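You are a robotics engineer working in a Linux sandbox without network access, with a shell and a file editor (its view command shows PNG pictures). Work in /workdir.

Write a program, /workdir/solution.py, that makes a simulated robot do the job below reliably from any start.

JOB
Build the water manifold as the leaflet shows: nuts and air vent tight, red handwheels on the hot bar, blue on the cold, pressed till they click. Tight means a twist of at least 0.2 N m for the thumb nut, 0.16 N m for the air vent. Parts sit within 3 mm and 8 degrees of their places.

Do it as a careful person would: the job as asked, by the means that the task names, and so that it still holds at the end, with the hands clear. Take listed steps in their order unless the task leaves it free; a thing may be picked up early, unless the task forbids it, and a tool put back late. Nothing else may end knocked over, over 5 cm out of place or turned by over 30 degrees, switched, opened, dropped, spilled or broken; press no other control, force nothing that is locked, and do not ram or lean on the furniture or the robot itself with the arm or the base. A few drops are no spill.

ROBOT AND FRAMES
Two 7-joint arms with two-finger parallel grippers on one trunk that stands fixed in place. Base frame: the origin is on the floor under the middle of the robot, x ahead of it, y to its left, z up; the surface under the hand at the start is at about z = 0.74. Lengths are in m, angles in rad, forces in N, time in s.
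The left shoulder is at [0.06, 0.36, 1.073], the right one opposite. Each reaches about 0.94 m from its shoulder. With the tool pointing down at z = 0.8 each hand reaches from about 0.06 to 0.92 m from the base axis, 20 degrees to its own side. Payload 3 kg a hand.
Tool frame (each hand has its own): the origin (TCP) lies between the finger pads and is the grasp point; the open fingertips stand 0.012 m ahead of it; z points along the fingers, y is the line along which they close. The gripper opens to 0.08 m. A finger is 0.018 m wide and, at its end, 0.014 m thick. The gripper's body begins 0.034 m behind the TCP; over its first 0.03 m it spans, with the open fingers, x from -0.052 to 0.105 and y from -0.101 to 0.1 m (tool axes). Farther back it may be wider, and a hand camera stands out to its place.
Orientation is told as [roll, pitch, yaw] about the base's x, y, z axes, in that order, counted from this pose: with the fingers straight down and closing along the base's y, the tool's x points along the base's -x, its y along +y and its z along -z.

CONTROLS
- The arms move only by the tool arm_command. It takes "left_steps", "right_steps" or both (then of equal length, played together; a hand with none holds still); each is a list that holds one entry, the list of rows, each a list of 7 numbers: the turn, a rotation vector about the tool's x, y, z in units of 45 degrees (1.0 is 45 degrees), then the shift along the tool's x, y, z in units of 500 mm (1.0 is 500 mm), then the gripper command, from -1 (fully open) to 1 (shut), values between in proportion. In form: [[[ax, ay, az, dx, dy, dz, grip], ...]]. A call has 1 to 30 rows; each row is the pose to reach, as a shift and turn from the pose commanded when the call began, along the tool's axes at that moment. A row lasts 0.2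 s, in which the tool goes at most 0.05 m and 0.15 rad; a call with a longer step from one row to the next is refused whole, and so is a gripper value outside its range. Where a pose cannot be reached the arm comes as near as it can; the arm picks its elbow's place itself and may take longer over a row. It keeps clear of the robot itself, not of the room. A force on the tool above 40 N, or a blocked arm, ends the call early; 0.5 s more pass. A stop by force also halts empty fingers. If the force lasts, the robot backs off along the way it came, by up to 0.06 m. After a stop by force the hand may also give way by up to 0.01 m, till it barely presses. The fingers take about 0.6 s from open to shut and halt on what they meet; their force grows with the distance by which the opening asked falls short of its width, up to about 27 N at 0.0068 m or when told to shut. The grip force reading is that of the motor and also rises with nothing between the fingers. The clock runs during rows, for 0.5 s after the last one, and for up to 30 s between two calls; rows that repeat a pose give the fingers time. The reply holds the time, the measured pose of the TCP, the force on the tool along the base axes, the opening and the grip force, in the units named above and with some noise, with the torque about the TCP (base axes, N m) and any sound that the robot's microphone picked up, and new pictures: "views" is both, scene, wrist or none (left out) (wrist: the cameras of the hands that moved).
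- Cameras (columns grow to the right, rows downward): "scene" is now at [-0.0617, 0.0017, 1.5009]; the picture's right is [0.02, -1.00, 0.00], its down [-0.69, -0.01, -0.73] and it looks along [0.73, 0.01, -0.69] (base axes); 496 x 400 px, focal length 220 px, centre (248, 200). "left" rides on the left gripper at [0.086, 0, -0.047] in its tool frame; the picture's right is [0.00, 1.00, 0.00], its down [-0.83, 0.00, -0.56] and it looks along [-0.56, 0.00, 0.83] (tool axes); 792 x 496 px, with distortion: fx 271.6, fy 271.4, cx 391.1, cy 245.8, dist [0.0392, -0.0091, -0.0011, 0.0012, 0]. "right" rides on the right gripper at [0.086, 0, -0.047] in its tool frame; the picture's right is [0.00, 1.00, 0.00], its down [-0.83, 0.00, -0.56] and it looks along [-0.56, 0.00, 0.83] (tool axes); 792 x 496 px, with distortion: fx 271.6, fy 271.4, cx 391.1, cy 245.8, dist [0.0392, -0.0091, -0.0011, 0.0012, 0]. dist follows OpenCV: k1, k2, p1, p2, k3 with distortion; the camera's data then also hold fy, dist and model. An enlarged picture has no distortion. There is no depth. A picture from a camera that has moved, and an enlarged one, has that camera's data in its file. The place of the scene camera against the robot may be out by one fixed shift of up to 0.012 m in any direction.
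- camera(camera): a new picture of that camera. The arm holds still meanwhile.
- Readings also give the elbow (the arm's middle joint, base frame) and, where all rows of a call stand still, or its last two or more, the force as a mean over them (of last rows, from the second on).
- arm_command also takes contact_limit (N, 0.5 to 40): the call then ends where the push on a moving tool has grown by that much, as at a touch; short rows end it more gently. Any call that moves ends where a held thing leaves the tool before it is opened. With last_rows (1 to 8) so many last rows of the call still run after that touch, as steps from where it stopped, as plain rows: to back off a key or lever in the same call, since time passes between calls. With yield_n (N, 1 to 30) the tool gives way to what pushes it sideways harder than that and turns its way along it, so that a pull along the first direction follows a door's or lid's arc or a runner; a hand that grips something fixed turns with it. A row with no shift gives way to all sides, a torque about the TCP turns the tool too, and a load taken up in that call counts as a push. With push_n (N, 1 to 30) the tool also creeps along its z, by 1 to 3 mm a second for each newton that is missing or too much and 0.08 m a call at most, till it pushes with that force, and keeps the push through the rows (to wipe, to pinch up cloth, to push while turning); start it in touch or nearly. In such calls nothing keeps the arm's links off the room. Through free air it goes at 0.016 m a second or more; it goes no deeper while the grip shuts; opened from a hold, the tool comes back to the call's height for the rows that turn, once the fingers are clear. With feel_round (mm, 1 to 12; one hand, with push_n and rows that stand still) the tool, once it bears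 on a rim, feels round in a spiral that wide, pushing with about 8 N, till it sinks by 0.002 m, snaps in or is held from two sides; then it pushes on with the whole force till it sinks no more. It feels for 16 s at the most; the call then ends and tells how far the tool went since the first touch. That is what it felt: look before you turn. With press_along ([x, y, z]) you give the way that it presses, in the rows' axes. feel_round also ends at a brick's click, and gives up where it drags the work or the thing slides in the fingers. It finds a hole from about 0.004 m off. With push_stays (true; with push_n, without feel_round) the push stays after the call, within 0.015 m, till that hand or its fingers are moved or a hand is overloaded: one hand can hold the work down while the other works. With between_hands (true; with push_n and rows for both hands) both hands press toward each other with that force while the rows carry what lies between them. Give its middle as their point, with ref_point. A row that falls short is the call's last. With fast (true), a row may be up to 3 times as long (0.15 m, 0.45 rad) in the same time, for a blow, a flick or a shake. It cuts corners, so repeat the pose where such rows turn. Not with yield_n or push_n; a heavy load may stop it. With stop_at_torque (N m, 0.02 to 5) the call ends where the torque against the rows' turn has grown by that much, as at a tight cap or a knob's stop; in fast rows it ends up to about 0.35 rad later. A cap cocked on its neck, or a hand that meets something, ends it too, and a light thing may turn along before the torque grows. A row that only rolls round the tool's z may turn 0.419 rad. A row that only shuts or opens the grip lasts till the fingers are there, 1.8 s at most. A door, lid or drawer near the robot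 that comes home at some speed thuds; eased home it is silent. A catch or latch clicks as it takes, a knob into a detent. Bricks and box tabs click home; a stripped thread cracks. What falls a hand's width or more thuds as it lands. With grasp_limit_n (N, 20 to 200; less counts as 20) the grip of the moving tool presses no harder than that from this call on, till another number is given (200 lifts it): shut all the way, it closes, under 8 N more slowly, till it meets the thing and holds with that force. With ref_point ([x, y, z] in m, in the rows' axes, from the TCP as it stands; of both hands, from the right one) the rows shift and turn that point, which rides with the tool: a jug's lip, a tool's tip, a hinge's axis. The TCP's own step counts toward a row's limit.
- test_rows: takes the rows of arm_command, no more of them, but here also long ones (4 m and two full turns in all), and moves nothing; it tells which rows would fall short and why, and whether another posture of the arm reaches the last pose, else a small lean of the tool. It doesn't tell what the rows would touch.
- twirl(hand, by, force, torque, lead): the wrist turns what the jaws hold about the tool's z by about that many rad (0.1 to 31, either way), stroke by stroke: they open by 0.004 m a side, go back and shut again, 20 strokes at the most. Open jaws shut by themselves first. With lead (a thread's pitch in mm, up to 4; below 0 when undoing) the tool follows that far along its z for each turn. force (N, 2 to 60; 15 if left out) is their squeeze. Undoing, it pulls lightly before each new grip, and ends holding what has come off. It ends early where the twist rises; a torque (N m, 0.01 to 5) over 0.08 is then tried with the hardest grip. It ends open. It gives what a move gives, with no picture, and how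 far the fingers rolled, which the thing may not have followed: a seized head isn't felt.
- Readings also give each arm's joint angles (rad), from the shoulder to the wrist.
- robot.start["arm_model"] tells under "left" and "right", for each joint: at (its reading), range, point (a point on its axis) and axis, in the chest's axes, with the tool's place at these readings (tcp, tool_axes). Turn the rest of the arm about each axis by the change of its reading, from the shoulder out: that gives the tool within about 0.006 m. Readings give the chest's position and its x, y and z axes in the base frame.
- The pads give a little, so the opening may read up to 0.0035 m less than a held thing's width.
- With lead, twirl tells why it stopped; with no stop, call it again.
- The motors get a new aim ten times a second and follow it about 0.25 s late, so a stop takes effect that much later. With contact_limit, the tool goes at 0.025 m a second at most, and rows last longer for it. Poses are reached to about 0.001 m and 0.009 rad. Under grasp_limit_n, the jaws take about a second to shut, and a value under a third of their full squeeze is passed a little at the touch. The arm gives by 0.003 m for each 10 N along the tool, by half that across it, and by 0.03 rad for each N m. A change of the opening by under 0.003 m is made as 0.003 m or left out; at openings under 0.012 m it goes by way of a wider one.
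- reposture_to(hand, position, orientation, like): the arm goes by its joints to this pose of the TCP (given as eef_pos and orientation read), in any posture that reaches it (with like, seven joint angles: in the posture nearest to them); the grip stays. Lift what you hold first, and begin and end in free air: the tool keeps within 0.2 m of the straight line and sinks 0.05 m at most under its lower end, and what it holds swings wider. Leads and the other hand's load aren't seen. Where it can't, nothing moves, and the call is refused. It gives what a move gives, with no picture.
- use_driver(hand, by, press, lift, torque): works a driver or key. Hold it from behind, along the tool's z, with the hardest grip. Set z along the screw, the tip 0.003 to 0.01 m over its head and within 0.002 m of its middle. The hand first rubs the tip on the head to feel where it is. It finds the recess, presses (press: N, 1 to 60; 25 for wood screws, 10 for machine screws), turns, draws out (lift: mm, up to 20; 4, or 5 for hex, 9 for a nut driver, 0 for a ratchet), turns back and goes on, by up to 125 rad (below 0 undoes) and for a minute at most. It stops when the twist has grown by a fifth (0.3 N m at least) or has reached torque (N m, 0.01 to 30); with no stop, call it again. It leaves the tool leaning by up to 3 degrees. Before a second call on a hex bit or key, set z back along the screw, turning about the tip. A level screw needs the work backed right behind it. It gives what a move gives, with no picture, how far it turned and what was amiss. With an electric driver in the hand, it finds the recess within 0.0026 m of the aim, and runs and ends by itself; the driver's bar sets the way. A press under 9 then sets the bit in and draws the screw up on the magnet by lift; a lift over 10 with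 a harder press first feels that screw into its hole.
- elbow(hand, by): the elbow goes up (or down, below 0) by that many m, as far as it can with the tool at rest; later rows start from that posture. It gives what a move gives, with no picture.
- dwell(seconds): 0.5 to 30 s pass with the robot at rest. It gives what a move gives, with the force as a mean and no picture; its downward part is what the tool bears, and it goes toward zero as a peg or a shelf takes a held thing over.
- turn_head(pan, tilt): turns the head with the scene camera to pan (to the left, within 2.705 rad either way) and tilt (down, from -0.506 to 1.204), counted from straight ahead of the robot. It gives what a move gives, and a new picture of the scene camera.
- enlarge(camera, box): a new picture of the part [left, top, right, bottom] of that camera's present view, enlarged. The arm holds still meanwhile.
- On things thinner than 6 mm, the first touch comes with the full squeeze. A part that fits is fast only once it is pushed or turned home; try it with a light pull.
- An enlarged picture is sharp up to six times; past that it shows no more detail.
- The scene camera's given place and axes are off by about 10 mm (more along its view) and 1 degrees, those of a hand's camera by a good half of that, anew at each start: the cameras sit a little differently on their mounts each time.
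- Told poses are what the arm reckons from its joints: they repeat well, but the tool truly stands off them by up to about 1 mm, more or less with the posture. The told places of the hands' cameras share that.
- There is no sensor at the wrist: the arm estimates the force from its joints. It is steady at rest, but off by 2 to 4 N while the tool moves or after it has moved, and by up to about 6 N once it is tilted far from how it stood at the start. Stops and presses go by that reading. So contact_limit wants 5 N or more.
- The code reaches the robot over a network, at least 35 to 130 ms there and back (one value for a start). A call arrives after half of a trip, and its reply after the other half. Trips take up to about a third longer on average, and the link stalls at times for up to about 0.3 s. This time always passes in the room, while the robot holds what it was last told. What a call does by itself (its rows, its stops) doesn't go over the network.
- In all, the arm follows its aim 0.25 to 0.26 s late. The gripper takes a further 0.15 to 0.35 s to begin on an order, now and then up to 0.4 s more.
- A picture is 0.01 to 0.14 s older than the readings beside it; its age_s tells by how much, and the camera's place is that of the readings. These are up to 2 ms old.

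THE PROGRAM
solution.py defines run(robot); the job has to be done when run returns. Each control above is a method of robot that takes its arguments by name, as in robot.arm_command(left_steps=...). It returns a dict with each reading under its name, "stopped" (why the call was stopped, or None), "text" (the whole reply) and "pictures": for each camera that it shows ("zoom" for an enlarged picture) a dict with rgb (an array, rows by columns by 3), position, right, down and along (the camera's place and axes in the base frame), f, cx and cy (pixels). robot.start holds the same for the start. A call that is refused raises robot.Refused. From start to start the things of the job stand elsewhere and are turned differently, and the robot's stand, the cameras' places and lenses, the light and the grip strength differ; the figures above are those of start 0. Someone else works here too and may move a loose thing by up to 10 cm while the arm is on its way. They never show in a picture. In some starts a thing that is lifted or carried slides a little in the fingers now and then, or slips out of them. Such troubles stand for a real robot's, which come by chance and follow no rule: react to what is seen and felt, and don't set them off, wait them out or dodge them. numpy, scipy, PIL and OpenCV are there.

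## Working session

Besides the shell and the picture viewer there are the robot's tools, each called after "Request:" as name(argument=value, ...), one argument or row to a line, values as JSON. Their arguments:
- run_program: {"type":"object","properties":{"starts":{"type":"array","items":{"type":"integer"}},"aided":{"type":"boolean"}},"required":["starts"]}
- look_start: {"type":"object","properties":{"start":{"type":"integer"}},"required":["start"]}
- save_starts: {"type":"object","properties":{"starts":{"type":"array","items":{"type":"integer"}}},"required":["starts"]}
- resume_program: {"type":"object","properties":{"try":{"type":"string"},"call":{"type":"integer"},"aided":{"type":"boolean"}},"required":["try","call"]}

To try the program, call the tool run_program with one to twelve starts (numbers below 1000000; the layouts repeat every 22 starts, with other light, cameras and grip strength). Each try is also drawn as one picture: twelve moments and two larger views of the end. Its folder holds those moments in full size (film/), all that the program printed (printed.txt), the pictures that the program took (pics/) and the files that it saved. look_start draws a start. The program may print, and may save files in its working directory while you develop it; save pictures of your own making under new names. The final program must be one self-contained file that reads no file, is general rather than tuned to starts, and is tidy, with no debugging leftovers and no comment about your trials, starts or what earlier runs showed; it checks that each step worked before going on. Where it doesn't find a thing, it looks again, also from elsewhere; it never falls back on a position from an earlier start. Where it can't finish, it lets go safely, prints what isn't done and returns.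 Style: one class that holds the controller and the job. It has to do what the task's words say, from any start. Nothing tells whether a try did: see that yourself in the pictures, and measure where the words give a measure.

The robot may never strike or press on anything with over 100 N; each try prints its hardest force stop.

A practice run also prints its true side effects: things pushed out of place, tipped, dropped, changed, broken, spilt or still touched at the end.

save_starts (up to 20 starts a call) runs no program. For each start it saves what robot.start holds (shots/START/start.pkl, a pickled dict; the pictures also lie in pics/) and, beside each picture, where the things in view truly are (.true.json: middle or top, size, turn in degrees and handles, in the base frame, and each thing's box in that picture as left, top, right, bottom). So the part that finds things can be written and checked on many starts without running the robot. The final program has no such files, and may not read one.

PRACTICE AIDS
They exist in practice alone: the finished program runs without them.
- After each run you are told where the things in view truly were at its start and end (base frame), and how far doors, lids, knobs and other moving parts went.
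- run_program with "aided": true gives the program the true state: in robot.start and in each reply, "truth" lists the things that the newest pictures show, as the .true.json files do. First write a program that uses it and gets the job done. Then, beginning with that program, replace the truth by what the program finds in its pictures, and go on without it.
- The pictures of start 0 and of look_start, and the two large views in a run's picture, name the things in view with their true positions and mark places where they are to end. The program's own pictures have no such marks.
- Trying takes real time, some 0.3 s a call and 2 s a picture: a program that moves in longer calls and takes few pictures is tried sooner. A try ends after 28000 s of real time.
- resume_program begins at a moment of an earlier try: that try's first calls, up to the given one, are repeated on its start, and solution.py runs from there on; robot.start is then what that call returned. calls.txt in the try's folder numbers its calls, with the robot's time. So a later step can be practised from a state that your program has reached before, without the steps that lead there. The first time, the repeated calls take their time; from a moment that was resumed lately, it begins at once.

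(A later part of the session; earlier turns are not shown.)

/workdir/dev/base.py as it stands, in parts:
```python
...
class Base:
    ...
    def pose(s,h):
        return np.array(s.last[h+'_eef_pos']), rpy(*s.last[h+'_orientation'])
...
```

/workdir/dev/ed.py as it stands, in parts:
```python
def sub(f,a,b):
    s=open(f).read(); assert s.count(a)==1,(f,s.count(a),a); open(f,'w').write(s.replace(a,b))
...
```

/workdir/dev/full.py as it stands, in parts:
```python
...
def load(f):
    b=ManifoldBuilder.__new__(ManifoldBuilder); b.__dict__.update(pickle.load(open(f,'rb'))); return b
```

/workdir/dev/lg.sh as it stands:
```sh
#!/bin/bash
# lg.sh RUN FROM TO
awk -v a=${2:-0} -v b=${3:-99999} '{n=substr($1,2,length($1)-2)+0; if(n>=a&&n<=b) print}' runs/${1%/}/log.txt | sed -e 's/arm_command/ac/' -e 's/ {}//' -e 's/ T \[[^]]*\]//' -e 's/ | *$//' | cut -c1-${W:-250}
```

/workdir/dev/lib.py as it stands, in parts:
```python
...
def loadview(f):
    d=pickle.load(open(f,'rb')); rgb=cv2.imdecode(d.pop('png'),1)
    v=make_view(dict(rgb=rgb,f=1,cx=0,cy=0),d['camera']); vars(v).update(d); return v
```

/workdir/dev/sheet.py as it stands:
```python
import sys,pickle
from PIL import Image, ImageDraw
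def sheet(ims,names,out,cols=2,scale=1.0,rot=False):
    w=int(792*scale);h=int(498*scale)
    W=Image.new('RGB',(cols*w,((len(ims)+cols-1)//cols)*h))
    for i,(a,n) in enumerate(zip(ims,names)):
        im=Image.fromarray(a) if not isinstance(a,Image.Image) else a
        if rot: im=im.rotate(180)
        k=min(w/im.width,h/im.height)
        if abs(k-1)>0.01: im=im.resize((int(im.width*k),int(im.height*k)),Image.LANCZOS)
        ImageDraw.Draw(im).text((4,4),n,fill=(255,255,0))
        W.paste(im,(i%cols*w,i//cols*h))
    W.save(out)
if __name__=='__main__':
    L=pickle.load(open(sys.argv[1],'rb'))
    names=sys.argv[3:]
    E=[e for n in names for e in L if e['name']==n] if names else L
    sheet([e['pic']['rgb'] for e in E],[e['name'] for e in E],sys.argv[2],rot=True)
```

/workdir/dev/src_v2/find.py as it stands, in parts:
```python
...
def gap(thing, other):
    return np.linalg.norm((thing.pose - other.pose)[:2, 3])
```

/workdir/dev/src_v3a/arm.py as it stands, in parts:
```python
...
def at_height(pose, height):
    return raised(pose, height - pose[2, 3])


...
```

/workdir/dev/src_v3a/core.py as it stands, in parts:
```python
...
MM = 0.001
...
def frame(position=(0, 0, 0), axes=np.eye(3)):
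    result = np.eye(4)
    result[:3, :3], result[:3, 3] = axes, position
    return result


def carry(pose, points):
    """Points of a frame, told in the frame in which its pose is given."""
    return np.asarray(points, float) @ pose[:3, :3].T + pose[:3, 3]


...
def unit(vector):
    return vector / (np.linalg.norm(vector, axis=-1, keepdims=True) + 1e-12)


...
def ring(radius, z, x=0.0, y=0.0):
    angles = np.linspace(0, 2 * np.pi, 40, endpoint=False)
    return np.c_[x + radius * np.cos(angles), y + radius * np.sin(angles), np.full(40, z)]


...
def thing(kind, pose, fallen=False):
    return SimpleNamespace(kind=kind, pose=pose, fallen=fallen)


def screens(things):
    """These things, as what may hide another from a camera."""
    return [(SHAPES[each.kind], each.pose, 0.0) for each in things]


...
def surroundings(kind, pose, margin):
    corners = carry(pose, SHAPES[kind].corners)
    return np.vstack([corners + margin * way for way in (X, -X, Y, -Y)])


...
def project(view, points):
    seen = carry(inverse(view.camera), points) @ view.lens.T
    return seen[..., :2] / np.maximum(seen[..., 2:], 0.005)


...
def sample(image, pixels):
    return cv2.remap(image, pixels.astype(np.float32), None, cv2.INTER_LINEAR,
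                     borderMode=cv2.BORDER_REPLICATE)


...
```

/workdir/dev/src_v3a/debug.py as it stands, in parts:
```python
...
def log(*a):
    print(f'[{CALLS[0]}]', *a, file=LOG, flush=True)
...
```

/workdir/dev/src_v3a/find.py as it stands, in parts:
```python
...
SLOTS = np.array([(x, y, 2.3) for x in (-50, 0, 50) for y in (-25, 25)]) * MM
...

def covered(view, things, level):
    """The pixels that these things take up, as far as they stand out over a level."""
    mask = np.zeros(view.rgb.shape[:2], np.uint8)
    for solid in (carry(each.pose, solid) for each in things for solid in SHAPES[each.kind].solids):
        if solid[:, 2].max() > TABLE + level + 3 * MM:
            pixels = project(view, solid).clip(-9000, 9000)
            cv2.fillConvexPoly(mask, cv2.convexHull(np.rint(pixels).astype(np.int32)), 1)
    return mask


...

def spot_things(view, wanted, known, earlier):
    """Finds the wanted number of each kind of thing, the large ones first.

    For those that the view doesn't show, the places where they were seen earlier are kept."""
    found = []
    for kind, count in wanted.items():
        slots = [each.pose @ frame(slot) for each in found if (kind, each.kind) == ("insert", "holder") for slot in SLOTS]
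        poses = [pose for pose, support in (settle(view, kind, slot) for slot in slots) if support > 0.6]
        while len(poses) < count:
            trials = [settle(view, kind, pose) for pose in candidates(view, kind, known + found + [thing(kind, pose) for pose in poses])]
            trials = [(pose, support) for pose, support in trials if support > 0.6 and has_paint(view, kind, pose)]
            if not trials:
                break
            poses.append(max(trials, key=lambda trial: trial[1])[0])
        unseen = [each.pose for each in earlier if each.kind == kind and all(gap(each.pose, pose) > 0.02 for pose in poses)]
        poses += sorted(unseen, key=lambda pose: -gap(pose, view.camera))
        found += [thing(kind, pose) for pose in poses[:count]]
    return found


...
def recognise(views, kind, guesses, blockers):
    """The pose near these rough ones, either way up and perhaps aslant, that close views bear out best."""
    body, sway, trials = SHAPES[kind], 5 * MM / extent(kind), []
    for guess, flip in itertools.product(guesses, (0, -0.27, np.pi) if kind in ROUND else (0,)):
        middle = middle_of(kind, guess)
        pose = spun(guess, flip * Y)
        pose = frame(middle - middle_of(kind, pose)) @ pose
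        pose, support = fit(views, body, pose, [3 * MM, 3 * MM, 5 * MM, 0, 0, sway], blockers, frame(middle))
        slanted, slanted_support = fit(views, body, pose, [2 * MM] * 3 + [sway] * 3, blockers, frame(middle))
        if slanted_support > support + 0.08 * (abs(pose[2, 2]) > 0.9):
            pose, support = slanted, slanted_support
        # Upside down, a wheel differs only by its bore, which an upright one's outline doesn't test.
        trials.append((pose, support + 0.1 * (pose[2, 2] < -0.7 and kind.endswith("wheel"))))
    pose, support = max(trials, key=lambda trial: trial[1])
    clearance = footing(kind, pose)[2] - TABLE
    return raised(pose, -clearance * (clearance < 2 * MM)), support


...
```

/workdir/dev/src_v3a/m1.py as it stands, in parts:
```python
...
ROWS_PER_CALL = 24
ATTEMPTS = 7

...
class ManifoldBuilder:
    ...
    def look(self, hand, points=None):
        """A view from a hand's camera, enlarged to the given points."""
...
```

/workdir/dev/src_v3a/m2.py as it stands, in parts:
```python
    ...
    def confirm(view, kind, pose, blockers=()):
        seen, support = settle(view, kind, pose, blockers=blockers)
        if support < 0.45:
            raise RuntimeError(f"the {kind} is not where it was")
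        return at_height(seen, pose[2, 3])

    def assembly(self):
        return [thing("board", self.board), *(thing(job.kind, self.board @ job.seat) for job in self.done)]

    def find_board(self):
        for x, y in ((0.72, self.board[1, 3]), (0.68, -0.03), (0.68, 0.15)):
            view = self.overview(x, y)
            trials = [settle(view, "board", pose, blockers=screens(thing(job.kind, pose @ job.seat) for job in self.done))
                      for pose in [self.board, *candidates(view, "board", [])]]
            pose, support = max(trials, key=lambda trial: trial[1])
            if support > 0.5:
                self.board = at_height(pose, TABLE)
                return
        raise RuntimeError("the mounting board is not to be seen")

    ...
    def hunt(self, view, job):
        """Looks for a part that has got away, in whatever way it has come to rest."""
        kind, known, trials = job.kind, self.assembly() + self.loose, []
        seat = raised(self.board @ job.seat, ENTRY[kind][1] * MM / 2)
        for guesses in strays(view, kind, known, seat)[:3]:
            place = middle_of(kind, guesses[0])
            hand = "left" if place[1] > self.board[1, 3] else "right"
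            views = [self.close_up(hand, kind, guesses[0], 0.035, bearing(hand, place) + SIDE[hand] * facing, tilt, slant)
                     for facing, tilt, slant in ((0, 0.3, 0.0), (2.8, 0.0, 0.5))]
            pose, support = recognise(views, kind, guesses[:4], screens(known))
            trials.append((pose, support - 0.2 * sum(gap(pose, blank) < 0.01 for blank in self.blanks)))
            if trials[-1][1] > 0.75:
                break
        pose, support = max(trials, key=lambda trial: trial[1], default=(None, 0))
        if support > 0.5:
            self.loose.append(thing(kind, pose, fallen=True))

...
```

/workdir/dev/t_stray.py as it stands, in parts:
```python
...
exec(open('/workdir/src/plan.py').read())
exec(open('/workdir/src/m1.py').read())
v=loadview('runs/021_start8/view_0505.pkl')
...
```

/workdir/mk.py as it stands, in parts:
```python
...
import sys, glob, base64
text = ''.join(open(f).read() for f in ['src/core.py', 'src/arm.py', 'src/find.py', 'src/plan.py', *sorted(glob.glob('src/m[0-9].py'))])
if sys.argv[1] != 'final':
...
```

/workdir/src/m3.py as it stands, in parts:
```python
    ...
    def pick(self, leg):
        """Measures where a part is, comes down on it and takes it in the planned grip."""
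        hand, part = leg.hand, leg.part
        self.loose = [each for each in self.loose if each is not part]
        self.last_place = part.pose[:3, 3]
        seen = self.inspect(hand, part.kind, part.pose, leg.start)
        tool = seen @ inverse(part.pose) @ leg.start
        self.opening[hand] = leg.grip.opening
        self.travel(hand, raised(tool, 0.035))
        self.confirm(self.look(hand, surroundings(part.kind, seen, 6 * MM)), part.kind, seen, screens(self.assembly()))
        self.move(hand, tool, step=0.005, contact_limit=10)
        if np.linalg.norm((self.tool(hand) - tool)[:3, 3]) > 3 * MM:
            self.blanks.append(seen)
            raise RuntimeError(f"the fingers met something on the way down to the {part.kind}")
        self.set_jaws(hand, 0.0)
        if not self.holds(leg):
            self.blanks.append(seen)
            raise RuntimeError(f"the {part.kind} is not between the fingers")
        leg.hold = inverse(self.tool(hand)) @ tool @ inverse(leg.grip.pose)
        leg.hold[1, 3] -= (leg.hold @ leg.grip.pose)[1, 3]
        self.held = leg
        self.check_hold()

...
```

```bash
cd /workdir && grep -E "TROUBLE|DROP|recognised|> plan|=====|TRUTH" runs/024_start10/log.txt | cut -c1-200 | head -70
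```

```text
[56] ===== hot bar
[58] > plan cold bar right grip 0 [ 0.7703 -0.1753  0.7398] (0.0, 0.29) (0.0, 0.3) cost 1.9 [ 0.7915 -0.1599  0.74  ]
[73] > plan cold bar right grip 0 [ 0.7915 -0.1599  0.74  ] (0.0, 0.3) (0.0, 2.08) cost 1.8 LAST
[76] > plan hot bar left grip 1 [0.7423 0.2974 0.7399] (0.0, 3.27) (0.0, 2.09) cost 5.0 LAST
[89] TROUBLE the hot bar is not seen between the fingers
[99] ===== hot bar
[101] > plan cold bar right grip 0 [ 0.7915 -0.1599  0.74  ] (0.0, 0.3) (0.0, 2.12) cost 1.8 LAST
[105] > plan hot bar left grip 1 [0.7435 0.3033 0.74  ] (0.0, 3.26) (0.0, 2.05) cost 4.9 LAST
[109] TROUBLE the hot bar is not where it was
[112] ===== hot bar
[114] > plan cold bar right grip 0 [ 0.7915 -0.1599  0.74  ] (0.0, 0.3) (0.0, 2.12) cost 1.8 LAST
[118] TRUTH [([0.81, 0.295, 0.763], 2.0, 0)]
[120] TRUTH [([0.81, 0.295, 0.763], 2.0, 0)]
[125]   recognised hot bar [0.8095 0.2969 0.763 ] [0. 0. 1.] foot 0.0 sup 0.67
[131]   recognised hot bar [0.7766 0.3117 0.763 ] [0. 0. 1.] foot 0.0 sup 0.5
[131] > plan hot bar left grip 6 [0.793  0.3043 0.74  ] (0.0, 0.12) (0.0, 0.14) cost 6.7 [0.7915 0.2575 0.74  ]
[146] TRUTH [([0.808, 0.248, 0.763], 0.0, 0)]
[148] TRUTH [([0.808, 0.248, 0.763], 0.0, 0)]
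[153]   recognised hot bar [0.8085 0.2483 0.763 ] [0. 0. 1.] foot 0.0 sup 0.7
[159]   recognised hot bar [0.7757 0.2671 0.763 ] [0. 0. 1.] foot 0.0 sup 0.51
[159] > plan hot bar left grip 1 [0.792  0.2578 0.74  ] (0.0, 3.28) (0.0, 2.05) cost 4.9 LAST
[176] ===== cold bar
[179] > plan cold bar right grip 0 [ 0.7915 -0.1599  0.74  ] (0.0, 0.3) (0.0, 2.12) cost 1.8 LAST
[199] ===== left clamp
[202] > plan left clamp left grip 0 [0.6339 0.451  0.7402] (0.0, 1.53) (0.0, 0.35) cost 1.3 LAST
[219] ===== right clamp
[221] > plan right clamp left grip 0 [0.709  0.4342 0.7401] (0.0, 1.48) (0.0, 0.61) cost 1.5 LAST
[232] DROP clamp 2 31
[233] TROUBLE injected drop
[237] ===== right clamp
[240] TRUTH [([0.709, 0.431, 0.749], -4.0, 0), ([0.686, 0.164, 0.797], -87.0, 0)]
[245]   recognised clamp [0.7094 0.4316 0.749 ] [0. 0. 1.] foot 0.0 sup 0.84
[245] > plan right clamp left grip 0 [0.7094 0.4316 0.74  ] (0.0, 1.4) (0.0, 0.61) cost 1.4 LAST
[266] ===== left nut
[269] > plan left nut right grip 0 [ 0.629  -0.2879  0.7399] (0.0, 0.39) (0.0, 0.02) cost 1.4 [ 0.616 -0.2    0.74 ]
[284] > plan left nut left grip 0 [ 0.6164 -0.1993  0.7399] (0.0, -0.26) (0.0, 0.35) cost 0.6 LAST
[296] DROP nut 0 23
[297] TROUBLE injected drop
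[301] ===== left nut
[303] TRUTH []
[308]   recognised nut [ 0.6161 -0.1974  0.747 ] [0. 0. 1.] foot 0.0 sup 0.86
[308] > plan left nut left grip 0 [ 0.6161 -0.1974  0.74  ] (0.0, -0.11) (0.0, 0.35) cost 0.5 LAST
[339] ===== right nut
[342] > plan right nut right grip 0 [ 0.7095 -0.3424  0.7399] (0.0, 0.55) (0.0, 0.41) cost 0.4 LAST
[374] ===== air vent
[376] > plan air vent right grip 0 [ 0.7065 -0.4192  0.7399] (0.0, 0.17) (0.0, 0.33) cost 0.2 LAST
[389] DROP tilted vent
[390] TROUBLE injected drop
[393] ===== air vent
[395] TRUTH []
[400]   recognised vent [ 0.6618 -0.101   0.8205] [0.93 0.14 0.34] foot 61.1 sup 0.2
[405]   recognised vent [ 0.6907 -0.6885  0.764 ] [0. 0. 1.] foot 0.0 sup 0.17
[411]   recognised vent [ 0.6962 -0.1474  0.8162] [ 0. -0. -1.] foot 52.2 sup 0.06
[413] TRUTH []
[418]   recognised vent [ 0.6469 -0.0949  0.8037] [ 0.05 -1.    0.01] foot 49.5 sup 0.37
[423]   recognised vent [ 0.5425 -0.2084  0.764 ] [0. 0. 1.] foot 0.0 sup 0.06
[429]   recognised vent [ 0.5416 -0.1809  0.7746] [0. 0. 1.] foot 10.6 sup 0.06
[431] TRUTH []
[436]   recognised vent [ 0.747  -0.0916  0.8031] [ 0.05 -1.    0.  ] foot 49.1 sup 0.4
[442]   recognised vent [ 0.6467 -0.0937  0.8028] [ 0.05 -1.    0.  ] foot 48.9 sup 0.44
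[448]   recognised vent [ 0.7487 -0.0894  0.8178] [0.01 0.27 0.96] foot 52.4 sup 0.15
[450] TRUTH []
[455]   recognised vent [ 0.7465 -0.0822  0.7983] [ 0.04 -1.    0.  ] foot 44.4 sup 0.41
[461]   recognised vent [ 0.6465 -0.0854  0.7986] [-0.04  1.   -0.  ] foot 44.6 sup 0.45
[467]   recognised vent [ 0.6827 -0.0029  0.7759] [ 0. -0. -1.] foot 11.9 sup 0.19
[470] TRUTH []
[475]   recognised vent [0.8172 0.3589 0.7644] [ 0.28 -0.96  0.02] foot 10.1 sup 0.23
[480]   recognised vent [0.7859 0.4389 0.8147] [-0.86 -0.27  0.43] foot 54.3 sup 0.09
[486]   recognised vent [0.5174 0.1494 0.764 ] [ 0. -0. -1.] foot 0.0 sup 0.01
[488] TRUTH []
```

```bash
cd /workdir && cat dev/lib.py; cat dev/js.py; ls runs/024_start1/view_close* | tr '\n' ' '
```

```text
import sys,pickle,time; sys.path.insert(0,'/workdir/dev')
exec(''.join(open(f'/workdir/src/{n}.py').read() for n in('core','arm','find')))
from sheet import sheet
def mkview(pic,pos,mount=MOUNT):
    axes=Rotation.from_matrix(np.c_[pic['right'],pic['down'],pic['along']]).as_matrix()
    H=frame(pos,axes@MOUNT[:3,:3].T); v=make_view(pic,H@mount); v.hand=H; v.white=table_tint(v); return v
def draw(view,pts,col=(0,255,0),im=None):
    im=view.rgb.copy() if im is None else im
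    for p in project(view,pts): cv2.circle(im,tuple((p*8).astype(int)),5,col,-1,cv2.LINE_AA,3)
    return im
def loadview(f):
    d=pickle.load(open(f,'rb')); rgb=cv2.imdecode(d.pop('png'),1)
    v=make_view(dict(rgb=rgb,f=1,cx=0,cy=0),d['camera']); vars(v).update(d); return v
import sys; sys.path.insert(0,'dev')
from sheet import *
F=sys.argv[1:]; n=len(F)
cols=2 if n<=4 else 3 if n<=9 else 4
sheet([Image.open(f).convert('RGB') for f in F],[f.split('/')[-1] for f in F],'v/a.png',cols=cols,scale={2:.8,3:.6,4:.48}[cols])
runs/024_start1/view_close0145_0.pkl runs/024_start1/view_close0145_1.pkl runs/024_start1/view_close0232_0.pkl runs/024_start1/view_close0232_1.pkl runs/024_start1/view_close0313_0.pkl runs/024_start1/view_close0313_1.pkl runs/024_start1/view_close0366_0.pkl runs/024_start1/view_close0366_1.pkl runs/024_start1/view_close0425_0.pkl runs/024_start1/view_close0425_1.pkl runs/024_start1/view_close0445_0.pkl runs/024_start1/view_close0445_1.pkl runs/024_start1/view_close0465_0.pkl runs/024_start1/view_close0465_1.pkl runs/024_start1/view_close0521_0.pkl runs/024_start1/view_close0521_1.pkl runs/024_start1/view_close0527_0.pkl runs/024_start1/view_close0527_1.pkl runs/024_start1/view_close0533_0.pkl runs/024_start1/view_close0533_1.pkl runs/024_start1/view_close0554_0.pkl runs/024_start1/view_close0554_1.pkl runs/024_start1/view_close0560_0.pkl runs/024_start1/view_close0560_1.pkl runs/024_start1/view_close0566_0.pkl runs/024_start1/view_close0566_1.pkl runs/024_start1/view_close0587_0.pkl runs/024_start1/view_close0587_1.pkl runs/024_start1/view_close0593_0.pkl runs/024_start1/view_close0593_1.pkl runs/024_start1/view_close0599_0.pkl runs/024_start1/view_close0599_1.pkl runs/024_start1/view_close0615_0.pkl runs/024_start1/view_close0615_1.pkl runs/024_start1/view_close0621_0.pkl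 runs/024_start1/view_close0621_1.pkl runs/024_start1/view_close0627_0.pkl runs/024_start1/view_close0627_1.pkl runs/024_start1/view_close0648_0.pkl runs/024_start1/view_close0648_1.pkl runs/024_start1/view_close0709_0.pkl runs/024_start1/view_close0709_1.pkl runs/024_start1/view_close0729_0.pkl runs/024_start1/view_close0729_1.pkl runs/024_start1/view_close0750_0.pkl runs/024_start1/view_close0750_1.pkl runs/024_start1/view_close0888_0.pkl runs/024_start1/view_close0888_1.pkl runs/024_start1/view_close0899_0.pkl runs/024_start1/view_close0899_1.pkl runs/024_start1/view_close0921_0.pkl runs/024_start1/view_close0921_1.pkl runs/024_start1/view_close0942_0.pkl runs/024_start1/view_close0942_1.pkl runs/024_start1/view_close0948_0.pkl runs/024_start1/view_close0948_1.pkl runs/024_start1/view_close0968_0.pkl runs/024_start1/view_close0968_1.pkl runs/024_start1/view_close0988_0.pkl runs/024_start1/view_close0988_1.pkl runs/024_start1/view_close1130_0.pkl runs/024_start1/view_close1130_1.pkl runs/024_start1/view_close1168_0.pkl runs/024_start1/view_close1168_1.pkl runs/024_start1/view_close1206_0.pkl runs/024_start1/view_close1206_1.pkl runs/024_start1/view_close1245_0.pkl runs/024_start1/view_close1245_1.pkl runs/024_start1/view_close1281_0.pkl runs/024_start1/view_close1281_1.pkl runs/024_start1/view_close1302_0.pkl runs/024_start1/view_close1302_1.pkl runs/024_start1/view_close1323_0.pkl runs/024_start1/view_close1323_1.pkl 
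```

```bash
cd /workdir && grep -E "TROUBLE|DROP|recognised|> plan|=====|TRUTH" runs/024_start10/log.txt | cut -c1-200 | tail -n +71 | grep -vE "TRUTH \[\]|sup 0\.[0-4]" | head -40; W=220 dev/lg.sh 024_start10 76 110
```

```text
[493]   recognised vent [0.7995 0.4764 0.754 ] [0.96 0.28 0.  ] foot 0.0 sup 0.57
[499]   recognised vent [0.8336 0.3583 0.7545] [ 0.96  0.27 -0.03] foot 0.0 sup 0.54
[505] TROUBLE no hand can bring the air vent to its place
[508] ===== air vent
[620]   recognised vent [0.7994 0.4763 0.754 ] [ 0.96  0.28 -0.  ] foot 0.0 sup 0.52
[620] TROUBLE no hand can bring the air vent to its place
[623] ===== air vent
[725]   recognised vent [0.7996 0.4759 0.754 ] [ 0.96  0.28 -0.  ] foot 0.0 sup 0.55
[737] TROUBLE no hand can bring the air vent to its place
[740] ===== air vent
[796]   recognised vent [ 0.6465 -0.0943  0.7984] [ 0.05 -1.   -0.02] foot 44.2 sup 0.5
[809]   recognised vent [ 0.6463 -0.0844  0.7992] [-0.04  1.   -0.  ] foot 45.3 sup 0.58
[815] > plan air vent right grip 19 [ 0.6472 -0.1081  0.7992] (0.16, 1.98) (0.16, 0.21) cost 45.6 [ 0.768 -0.216  0.754]
[821] TROUBLE the vent is not between the fingers
[825] ===== air vent
[857]   recognised vent [ 0.6469 -0.0865  0.7976] [-0.02  1.   -0.07] foot 42.5 sup 0.51
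[954] TROUBLE no vent is to be seen
[958] ===== air vent
[1014]   recognised vent [ 0.7469 -0.0919  0.7999] [ 0.05 -1.    0.  ] foot 46.0 sup 0.59
[1014] > plan air vent right grip 12 [ 0.7461 -0.0682  0.7999] (-0.79, 1.88) (0.79, 0.01) cost 16.7 [ 0.68  -0.184  0.74 ]
[1016] TROUBLE the vent is not where it was
[76]   spotted [('hot bar', 0.742, 0.297), ('cold bar', 0.792, -0.16), ('holder', 0.843, 0.426), ('clamp', 0.634, 0.451), ('clamp', 0.709, 0.435), ('red wheel', 0.933, -0.377), ('red wheel', 0.777, -0.314), ('red wheel',
[76] > plan hot bar left grip 1 [0.7423 0.2974 0.7399] (0.0, 3.27) (0.0, 2.09) cost 5.0 LAST
[77] ac left pos [0.7461 0.0517 0.8462] w 0.08 g 0.0 F [-1.0, 0.8, 0.0]
[78]   fit board [0.6956 0.0681 0.7397] d [ 0.98 -0.41 -0.33] turn [0.    0.    0.005] sup 0.93
[79] ac left pos [0.7517 0.2905 0.9297] w 0.08 g 0.0 F [-2.1, 0.1, 0.8]
[80]   fit hot bar [0.7424 0.2975 0.7397] d [ 0.15  0.08 -0.27] turn [ 0.  0. -0.] sup 0.82
[81] ac left pos [0.7634 0.299  0.7968] w 0.054 g 0.2 F [-2.3, 0.3, -0.2]
[82]   fit hot bar [0.7426 0.301  0.7399] d [ 0.16  3.52 -0.02] turn [ 0.     0.    -0.001] sup 0.63
[83] ac left {'contact_limit': 10} pos [0.763  0.2985 0.7621] w 0.054 g 0.1 F [-0.8, 0.8, 0.4]
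[84] ac left pos [0.7632 0.2983 0.7618] w 0.032 g 24.4 F [-1.5, 1.5, 0.5]
[85]   fit hot bar [0.7429 0.2969 0.74  ] d [ 0.47 -0.4   0.04] turn [ 0.    -0.004  0.   ] sup 0.63
[85]   fit hot bar [0.7411 0.2974 0.7403] d [-1.3   0.04  0.4 ] turn [-0.003  0.072 -0.   ] sup 0.43
[86] ac left pos [0.7629 0.2987 0.7797] w 0.032 g 24.3 F [-1.2, -0.3, -4.9]
[87] ac left pos [0.7732 0.0836 0.8177] w 0.0345 g 24.0 F [2.3, 8.5, -1.7]
[88] ac left pos [0.7517 0.059  0.8159] w 0.0375 g 23.5 F [4.2, 14.4, 1.4]
[89]   fit hot bar [0.7498 0.078  0.7944] d [ 0.31 -1.68  0.35] turn [-0.011 -0.001 -0.   ] sup 0.2
[89]   fit hot bar [0.7485 0.0854 0.7937] d [-0.97  5.66 -0.35] turn [-0.034 -0.004 -0.001] sup 0.23
[89] TROUBLE the hot bar is not seen between the fingers
[90] ac left pos [0.7517 0.059  0.8159] w 0.0375 g 24.6 F [4.2, 14.6, 1.4]
[91] ac left pos [0.7508 0.0538 0.8304] w 0.038 g 23.8 F [8.2, 2.4, -5.7]
[92] ac left pos [0.7664 0.3018 0.7922] w 0.032 g 24.4 F [-0.2, 1.9, -4.5]
[93]   fit hot bar [0.7446 0.3016 0.7538] d [-0.28  0.39  1.1 ] turn [ 0.    -0.008  0.   ] sup 0.25
[93]   fit hot bar [0.7426 0.3019 0.7548] d [-2.26  0.66  2.09] turn [ 0.    -0.001  0.   ] sup 0.31
[94] ac left {'contact_limit': 6} pos [0.7651 0.3034 0.7724] w 0.032 g 24.0 F [-1.0, 1.5, -5.2] | stopped in row 14 (left hand): the force on the tool changed by as much as was asked; the commanded pose now lies on the r
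[94] > lower 10.4
[95] ac left pos [0.7653 0.3034 0.7723] w 0.054 g 0.1 F [-0.9, 1.0, -0.5]
[96] ac left pos [0.765  0.3028 0.9002] w 0.054 g 0.0 F [-1.7, -0.4, 0.2]
[97] ac left pos [0.5613 0.5007 1.0007] w 0.054 g 0.1 F [-1.0, -1.0, 0.3]
[98] ac right pos [0.6592 0.0682 1.0331] w 0.08 g 0.0 F [1.1, 1.1, 0.4]
[99]   fit board [0.691 0.065 0.74 ] d [-3.61 -3.48  0.02] turn [ 0.     0.    -0.021] sup 0.3
[99]   fit board [0.6906 0.0593 0.7399] d [ 0.58 -0.7  -0.12] turn [ 0.     0.    -0.004] sup 0.83
[99]   fit board [0.6563 0.0608 0.7401] d [0.27 0.79 0.07] turn [0.    0.    0.006] sup 0.27
[99]   fit board [0.6564 0.1238 0.7401] d [ 0.41 -0.16  0.1 ] turn [0.    0.    0.006] sup 0.19
[99] ===== hot bar
[100] ac right pos [ 0.6183 -0.1702  1.0334] w 0.08 g 0.0 F [1.5, 0.2, 0.5]
[101]   spotted [('hot bar', 0.744, 0.303), ('cold bar', 0.792, -0.16), ('holder', 0.843, 0.426), ('clamp', 0.634, 0.451), ('clamp', 0.709, 0.435), ('red wheel', 0.778, -0.315), ('red wheel', 0.933, -0.377), ('red wheel'
[101] > plan cold bar right grip 0 [ 0.7915 -0.1599  0.74  ] (0.0, 0.3) (0.0, 2.12) cost 1.8 LAST
[102] ac right pos [ 0.5596 -0.4997  0.9985] w 0.08 g 0.1 F [0.1, 2.1, 0.4]
[103] ac left pos [0.6117 0.286  1.0292] w 0.08 g 0.1 F [-0.8, -0.1, -1.1]
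[104] ac left pos [0.6179 0.2595 1.0324] w 0.08 g 0.1 F [-1.7, -0.2, -0.8]
[105]   spotted [('hot bar', 0.744, 0.303), ('cold bar', 0.792, -0.16), ('holder', 0.842, 0.426), ('clamp', 0.634, 0.451), ('clamp', 0.709, 0.435), ('red wheel', 0.933, -0.377), ('red wheel', 0.778, -0.315), ('red wheel'
[105] > plan hot bar left grip 1 [0.7435 0.3033 0.74  ] (0.0, 3.26) (0.0, 2.05) cost 4.9 LAST
[106] ac left pos [0.741  0.041  0.8455] w 0.08 g 0.1 F [-1.1, 0.5, 0.4]
[107]   fit board [0.6918 0.0589 0.7395] d [ 1.27 -0.38 -0.52] turn [0.    0.    0.004] sup 0.94
[108] ac left pos [0.7536 0.2965 0.9294] w 0.08 g 0.1 F [-1.1, 0.6, 0.0]
[109]   fit hot bar [0.7417 0.3024 0.7398] d [-1.77 -0.95 -0.16] turn [ 0.     0.    -0.001] sup 0.44
[109] TROUBLE the hot bar is not where it was
[110] ac left pos [0.5614 0.4991 1.    ] w 0.08 g 0.1 F [-0.7, 0.5, 0.0]
```

```bash
cd /workdir && R=runs/024_start10; ls $R/fit_008[2-9]* $R/fit_009[0-4]* $R/fit_0109*; python3 dev/js.py $(ls $R/fit_0085* | head -1) $(ls $R/fit_0089* | head -1) $(ls $R/fit_0093* | head -1) $R/fit_0109*
```

```text
runs/024_start10/fit_0082_13.jpg
runs/024_start10/fit_0085_14.jpg
runs/024_start10/fit_0085_15.jpg
runs/024_start10/fit_0089_16.jpg
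runs/024_start10/fit_0089_17.jpg
runs/024_start10/fit_0093_18.jpg
runs/024_start10/fit_0093_19.jpg
runs/024_start10/fit_0109_25.jpg
```

View /workdir/v/a.png

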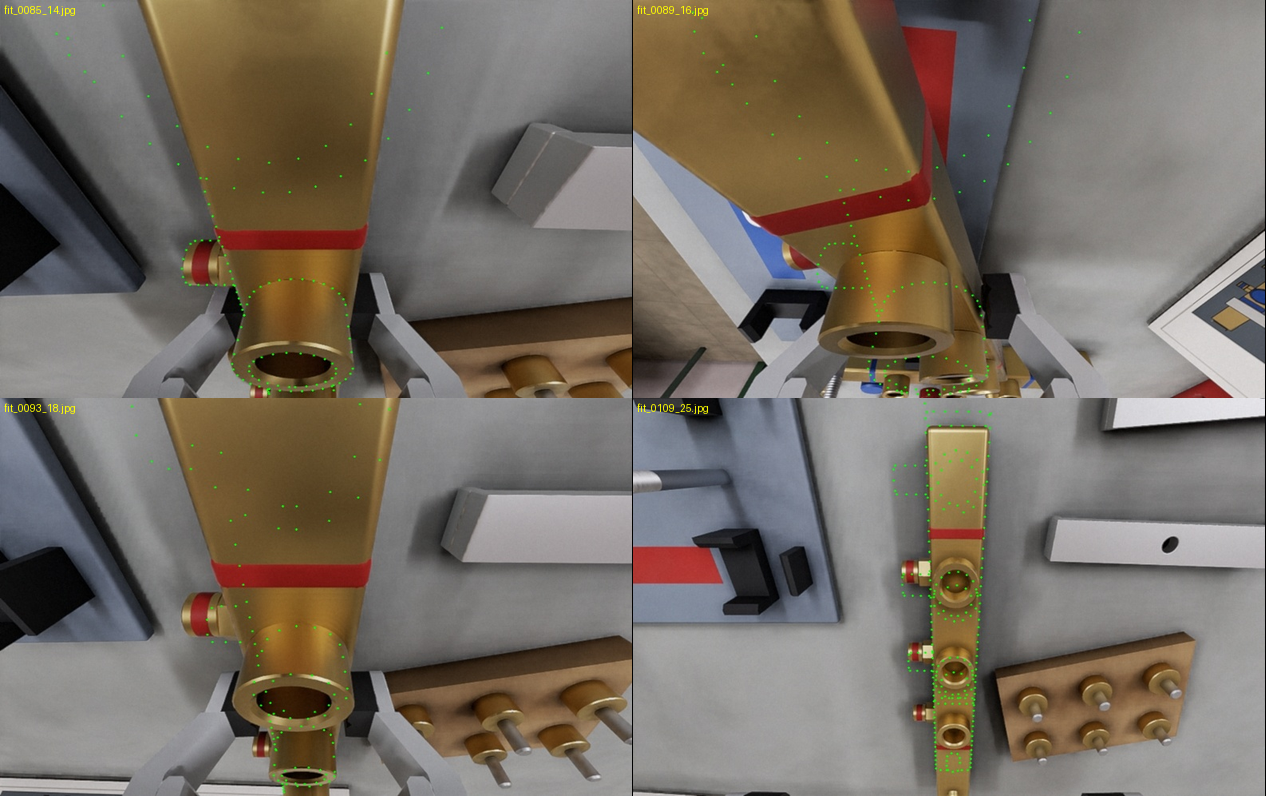

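```bash
cd /workdir && R=runs/024_start1; python3 dev/js.py $R/fit_0615_* $R/fit_1130_* $R/fit_1323_* $R/fit_0587_* $R/fit_0948_*
```

```text
(no output)
```

View /workdir/v/a.png

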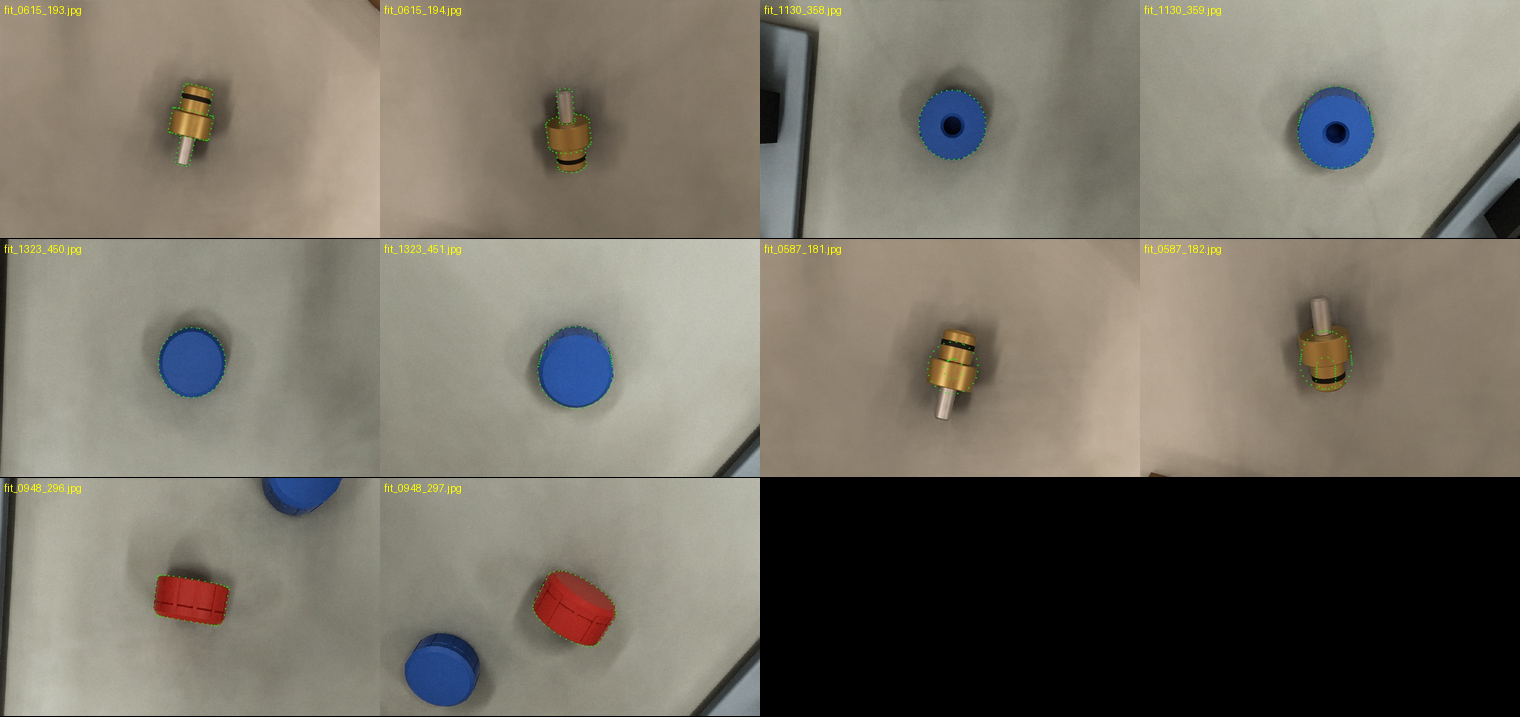

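```bash
cd /workdir && python3 - <<'E'
import re,glob,collections
D=collections.defaultdict(list)
for f in glob.glob('runs/02[34]_*/log.txt'):
    L=open(f).read().splitlines()
    for i,l in enumerate(L[:-3]):
        m=re.search(r'fit (.*?) \[.*d \[(.*?)\] turn \[(.*?)\] sup (.*)',l)
        if m and "{'contact_limit': 10}" in L[i+1] and 'fit' in L[i-2] and 'fit' not in L[i-1] and " w 0.08 " not in L[i-1]:
            d=[float(x) for x in m[2].split()]
            D[m[1]].append((round((d[0]**2+d[1]**2)**.5,1),float(m[4]),float(L[i-2].split()[-1])))
for k,v in D.items(): print(k,len(v),'shift',sorted(x[0] for x in v)[-5:],'hover',sorted(x[1] for x in v)[:5],'inspect',sorted(x[2] for x in v)[:5])
E
```

```text
cold bar 14 shift [0.4, 0.4, 0.6, 0.7, 0.7] hover [0.68, 0.68, 0.68, 0.72, 0.73] inspect [0.61, 0.62, 0.62, 0.62, 0.64]
hot bar 11 shift [0.4, 0.4, 0.4, 0.5, 3.5] hover [0.63, 0.68, 0.7, 0.75, 0.75] inspect [0.71, 0.73, 0.76, 0.81, 0.82]
clamp 21 shift [0.6, 0.6, 0.8, 0.8, 1.2] hover [0.75, 0.79, 0.81, 0.83, 0.83] inspect [0.92, 0.94, 0.94, 0.94, 0.94]
nut 30 shift [0.7, 0.8, 0.8, 1.0, 1.2] hover [0.91, 0.91, 0.93, 0.94, 0.94] inspect [0.77, 0.79, 0.8, 0.81, 0.82]
vent 11 shift [0.6, 0.6, 0.7, 0.9, 2.3] hover [0.65, 0.92, 0.94, 0.96, 0.97] inspect [0.62, 0.93, 0.93, 0.94, 0.94]
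insert 56 shift [1.5, 1.6, 1.7, 1.9, 1.9] hover [0.6, 0.71, 0.72, 0.73, 0.76] inspect [0.59, 0.66, 0.72, 0.73, 0.74]
red wheel 40 shift [0.7, 0.7, 0.8, 0.9, 0.9] hover [0.86, 0.92, 0.93, 0.93, 0.94] inspect [0.85, 0.85, 0.87, 0.9, 0.91]
```

```bash
cd /workdir && cp -r src dev/src_v3b && python3 - <<'E'
exec(open('dev/ed.py').read())
f='src/find.py'
sub(f,'''def spot_things(view, wanted, known, earlier):''','''def empty_slots(things):
    """The places for inserts in the holder, as far as none of these things stands in them."""
    slots = [each.pose @ frame(slot) for each in things if each.kind == "holder" for slot in SLOTS]
    return [slot for slot in slots if all(gap(slot, each.pose) > 0.012 for each in things)]


def spot_things(view, wanted, known, earlier):''')
sub(f,'''        slots = [each.pose @ frame(slot) for each in found if (kind, each.kind) == ("insert", "holder") for slot in SLOTS]
''','''        slots = empty_slots(known + found) if kind == "insert" else []
''')
sub(f,'''def covered(view, things, level):''','''def bore_agrees(view, kind, pose):
    """1 if the face that a wheel shows, with or without its dark bore, agrees with its pose; -1 if not; else 0."""
    facing = unit(view.eye - pose[:3, 3]) @ pose[:3, 2]
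    if not kind.endswith("wheel") or abs(facing) < 0.35:
        return 0
    rings = [project(view, carry(pose, ring(radius, 17 * (facing > 0)) * MM)) for radius in (2, 9)]
    middle, rim = np.median(sample(view.tint, np.array(rings))[..., 0], axis=1)
    return 1 if (middle < rim - 0.25) == (facing < 0) else -1


def covered(view, things, level):''')
sub(f,'''        # Upside down, a wheel differs only by its bore, which an upright one's outline doesn't test.
        trials.append((pose, support + 0.1 * (pose[2, 2] < -0.7 and kind.endswith("wheel"))))
''','''        trials.append((pose, support + 0.1 * sum(bore_agrees(view, kind, pose) for view in views)))
''')
f='src/m2.py'
sub(f,'''        if support < 0.45:
            raise RuntimeError(f"the {kind} is not where it was")''','''        if support < 0.45 or bore_agrees(view, kind, seen) < 0:
            raise RuntimeError(f"the {kind} is not where it was")''')
sub(f,'guesses[:4]','guesses[:10]')
sub(f,'trials[-1][1] > 0.75','trials[-1][1] > 0.65')
sub(f,'''        if support > 0.5:
            self.loose.append(thing(kind, pose, fallen=True))''','''        if support > 0.52:
            slots = [slot for slot in empty_slots(known) if gap(slot, pose) < 0.008 and kind == "insert"]
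            self.loose.append(thing(kind, at_height(pose, slots[0][2, 3]) if slots else pose, fallen=True))''')
f='src/m3.py'
sub(f,'''        self.confirm(self.look(hand, surroundings(part.kind, seen, 6 * MM)), part.kind, seen, screens(self.assembly()))
''','''        view = self.look(hand, surroundings(part.kind, seen, 6 * MM))
        if gap(self.confirm(view, part.kind, seen, screens(self.assembly())), seen) > 3 * MM:
            raise RuntimeError(f"the {part.kind} has moved")
''')
sub('src/m1.py','ATTEMPTS = 7','ATTEMPTS = 10')
E
cat > dev/t_rec.py <<'E'
exec(open('/workdir/dev/lib.py').read())
import glob,re
for run in sys.argv[1:]:
    logs={int(re.match(r'\[(\d+)',l)[1]):l.strip() for l in open(run+'/log.txt') if 'recognised' in l}
    for g in sorted(glob.glob(run+'/guess*.pkl')):
        n=g[-8:-4]; kind,guesses=pickle.load(open(g,'rb'))
        if float(logs[int(n)].split()[-1])<0.25 : continue
        vs=[loadview(f'{run}/view_close{n}_{i}.pkl') for i in (0,1)]
        if kind.endswith('wheel'):
            t=time.time(); p,s=recognise(vs,kind,guesses,[])
            out=[]
            for v in vs:
                facing = unit(v.eye - p[:3, 3]) @ p[:3, 2]
                rings = [project(v, carry(p, ring(radius, 17 * (facing > 0)) * MM)) for radius in (2, 9)]
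                m,r=np.median(sample(v.tint, np.array(rings))[..., 0], axis=1); out.append((round(facing,2),round(float(m-r),2)))
            print(n,kind,p[:3,2].round(2),round(s,2),out,'| was',logs[int(n)].split(']')[2][1:],round(time.time()-t,1),flush=True)
E
OMP_NUM_THREADS=1 timeout 500 python3 -u dev/t_rec.py runs/024_start1 runs/024_start6 runs/024_start15
```

```text
0888 red wheel [-0.04  0.01 -1.  ] 1.0 [(np.float64(-1.0), -1.08), (np.float64(-0.93), -1.04)] | was [-0.04  0.01 -1.   1.4
0899 red wheel [ 0.  0. -1.] 0.95 [(np.float64(-1.0), -1.01), (np.float64(-0.94), -1.07)] | was [ 0.04 -0.    1.   1.4
0921 red wheel [ 0. -0. -1.] 1.01 [(np.float64(-1.0), -0.84), (np.float64(-0.94), -1.05)] | was [ 0. -0. -1. 1.4
0942 red wheel [0. 0. 1.] 0.43 [(np.float64(1.0), -0.01), (np.float64(0.92), -0.02)] | was [ 0.  0. -1. 1.4
0948 red wheel [-1.   -0.03  0.01] 0.93 [(np.float64(0.07), -0.07), (np.float64(0.34), 0.01)] | was [-1.   -0.03  0.01 1.4
0968 red wheel [-1.   -0.    0.01] 0.92 [(np.float64(0.07), -0.11), (np.float64(0.34), 0.01)] | was [-1.   -0.    0.01 1.4
0988 red wheel [ 0.02 -0.04  1.  ] 1.15 [(np.float64(1.0), 0.01), (np.float64(0.95), 0.01)] | was [ 0.02 -0.04  1.   1.3
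1130 blue wheel [ 0. -0. -1.] 1.06 [(np.float64(-1.0), -1.23), (np.float64(-0.94), -1.15)] | was [ 0.03 -0.01  1.   1.3
1168 blue wheel [ 0. -0. -1.] 1.06 [(np.float64(-1.0), -1.03), (np.float64(-0.94), -1.14)] | was [0. 0. 1. 1.3
1206 blue wheel [ 0. -0. -1.] 1.04 [(np.float64(-1.0), -1.07), (np.float64(-0.94), -1.16)] | was [0. 0. 1. 1.3
1245 blue wheel [ 0.  0. -1.] 1.03 [(np.float64(-1.0), -1.06), (np.float64(-0.94), -1.16)] | was [0.03 0.01 1.   1.3
1281 blue wheel [ 0. -0. -1.] 1.07 [(np.float64(-1.0), -1.06), (np.float64(-0.94), -1.17)] | was [ 0. -0. -1. 1.4
1302 blue wheel [-1.   -0.05 -0.  ] 0.84 [(np.float64(0.06), -0.0), (np.float64(0.34), 0.01)] | was [-1.   -0.05 -0.   1.4
1323 blue wheel [ 0.04 -0.01  1.  ] 1.14 [(np.float64(1.0), 0.01), (np.float64(0.94), 0.01)] | was [ 0.04 -0.01  1.   1.4
0789 red wheel [ 0. -0. -1.] 1.03 [(np.float64(-1.0), -1.29), (np.float64(-0.7), -1.07)] | was [-0.01  0.01  1.   1.4
0855 red wheel [ 0. -0. -1.] 1.04 [(np.float64(-1.0), -1.3), (np.float64(-0.7), -1.07)] | was [0. 0. 1. 1.4
0872 red wheel [ 0. -0. -1.] 1.02 [(np.float64(-1.0), -1.28), (np.float64(-0.71), -1.06)] | was [0. 0. 1. 1.4
0889 red wheel [ 0.  0. -1.] 0.95 [(np.float64(-1.0), -1.29), (np.float64(-0.71), -1.08)] | was [ 0.01 -0.04  1.   1.4
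0906 red wheel [ 0.  0. -1.] 1.0 [(np.float64(-1.0), -1.27), (np.float64(-0.7), -1.06)] | was [ 0.  0. -1. 1.3
0923 red wheel [ 0.  0. -1.] 1.04 [(np.float64(-1.0), -1.27), (np.float64(-0.71), -1.06)] | was [0. 0. 1. 1.3
0940 red wheel [ 0.    0.03 -1.  ] 1.0 [(np.float64(-1.0), -1.3), (np.float64(-0.71), -1.07)] | was [0. 0. 1. 1.3
```

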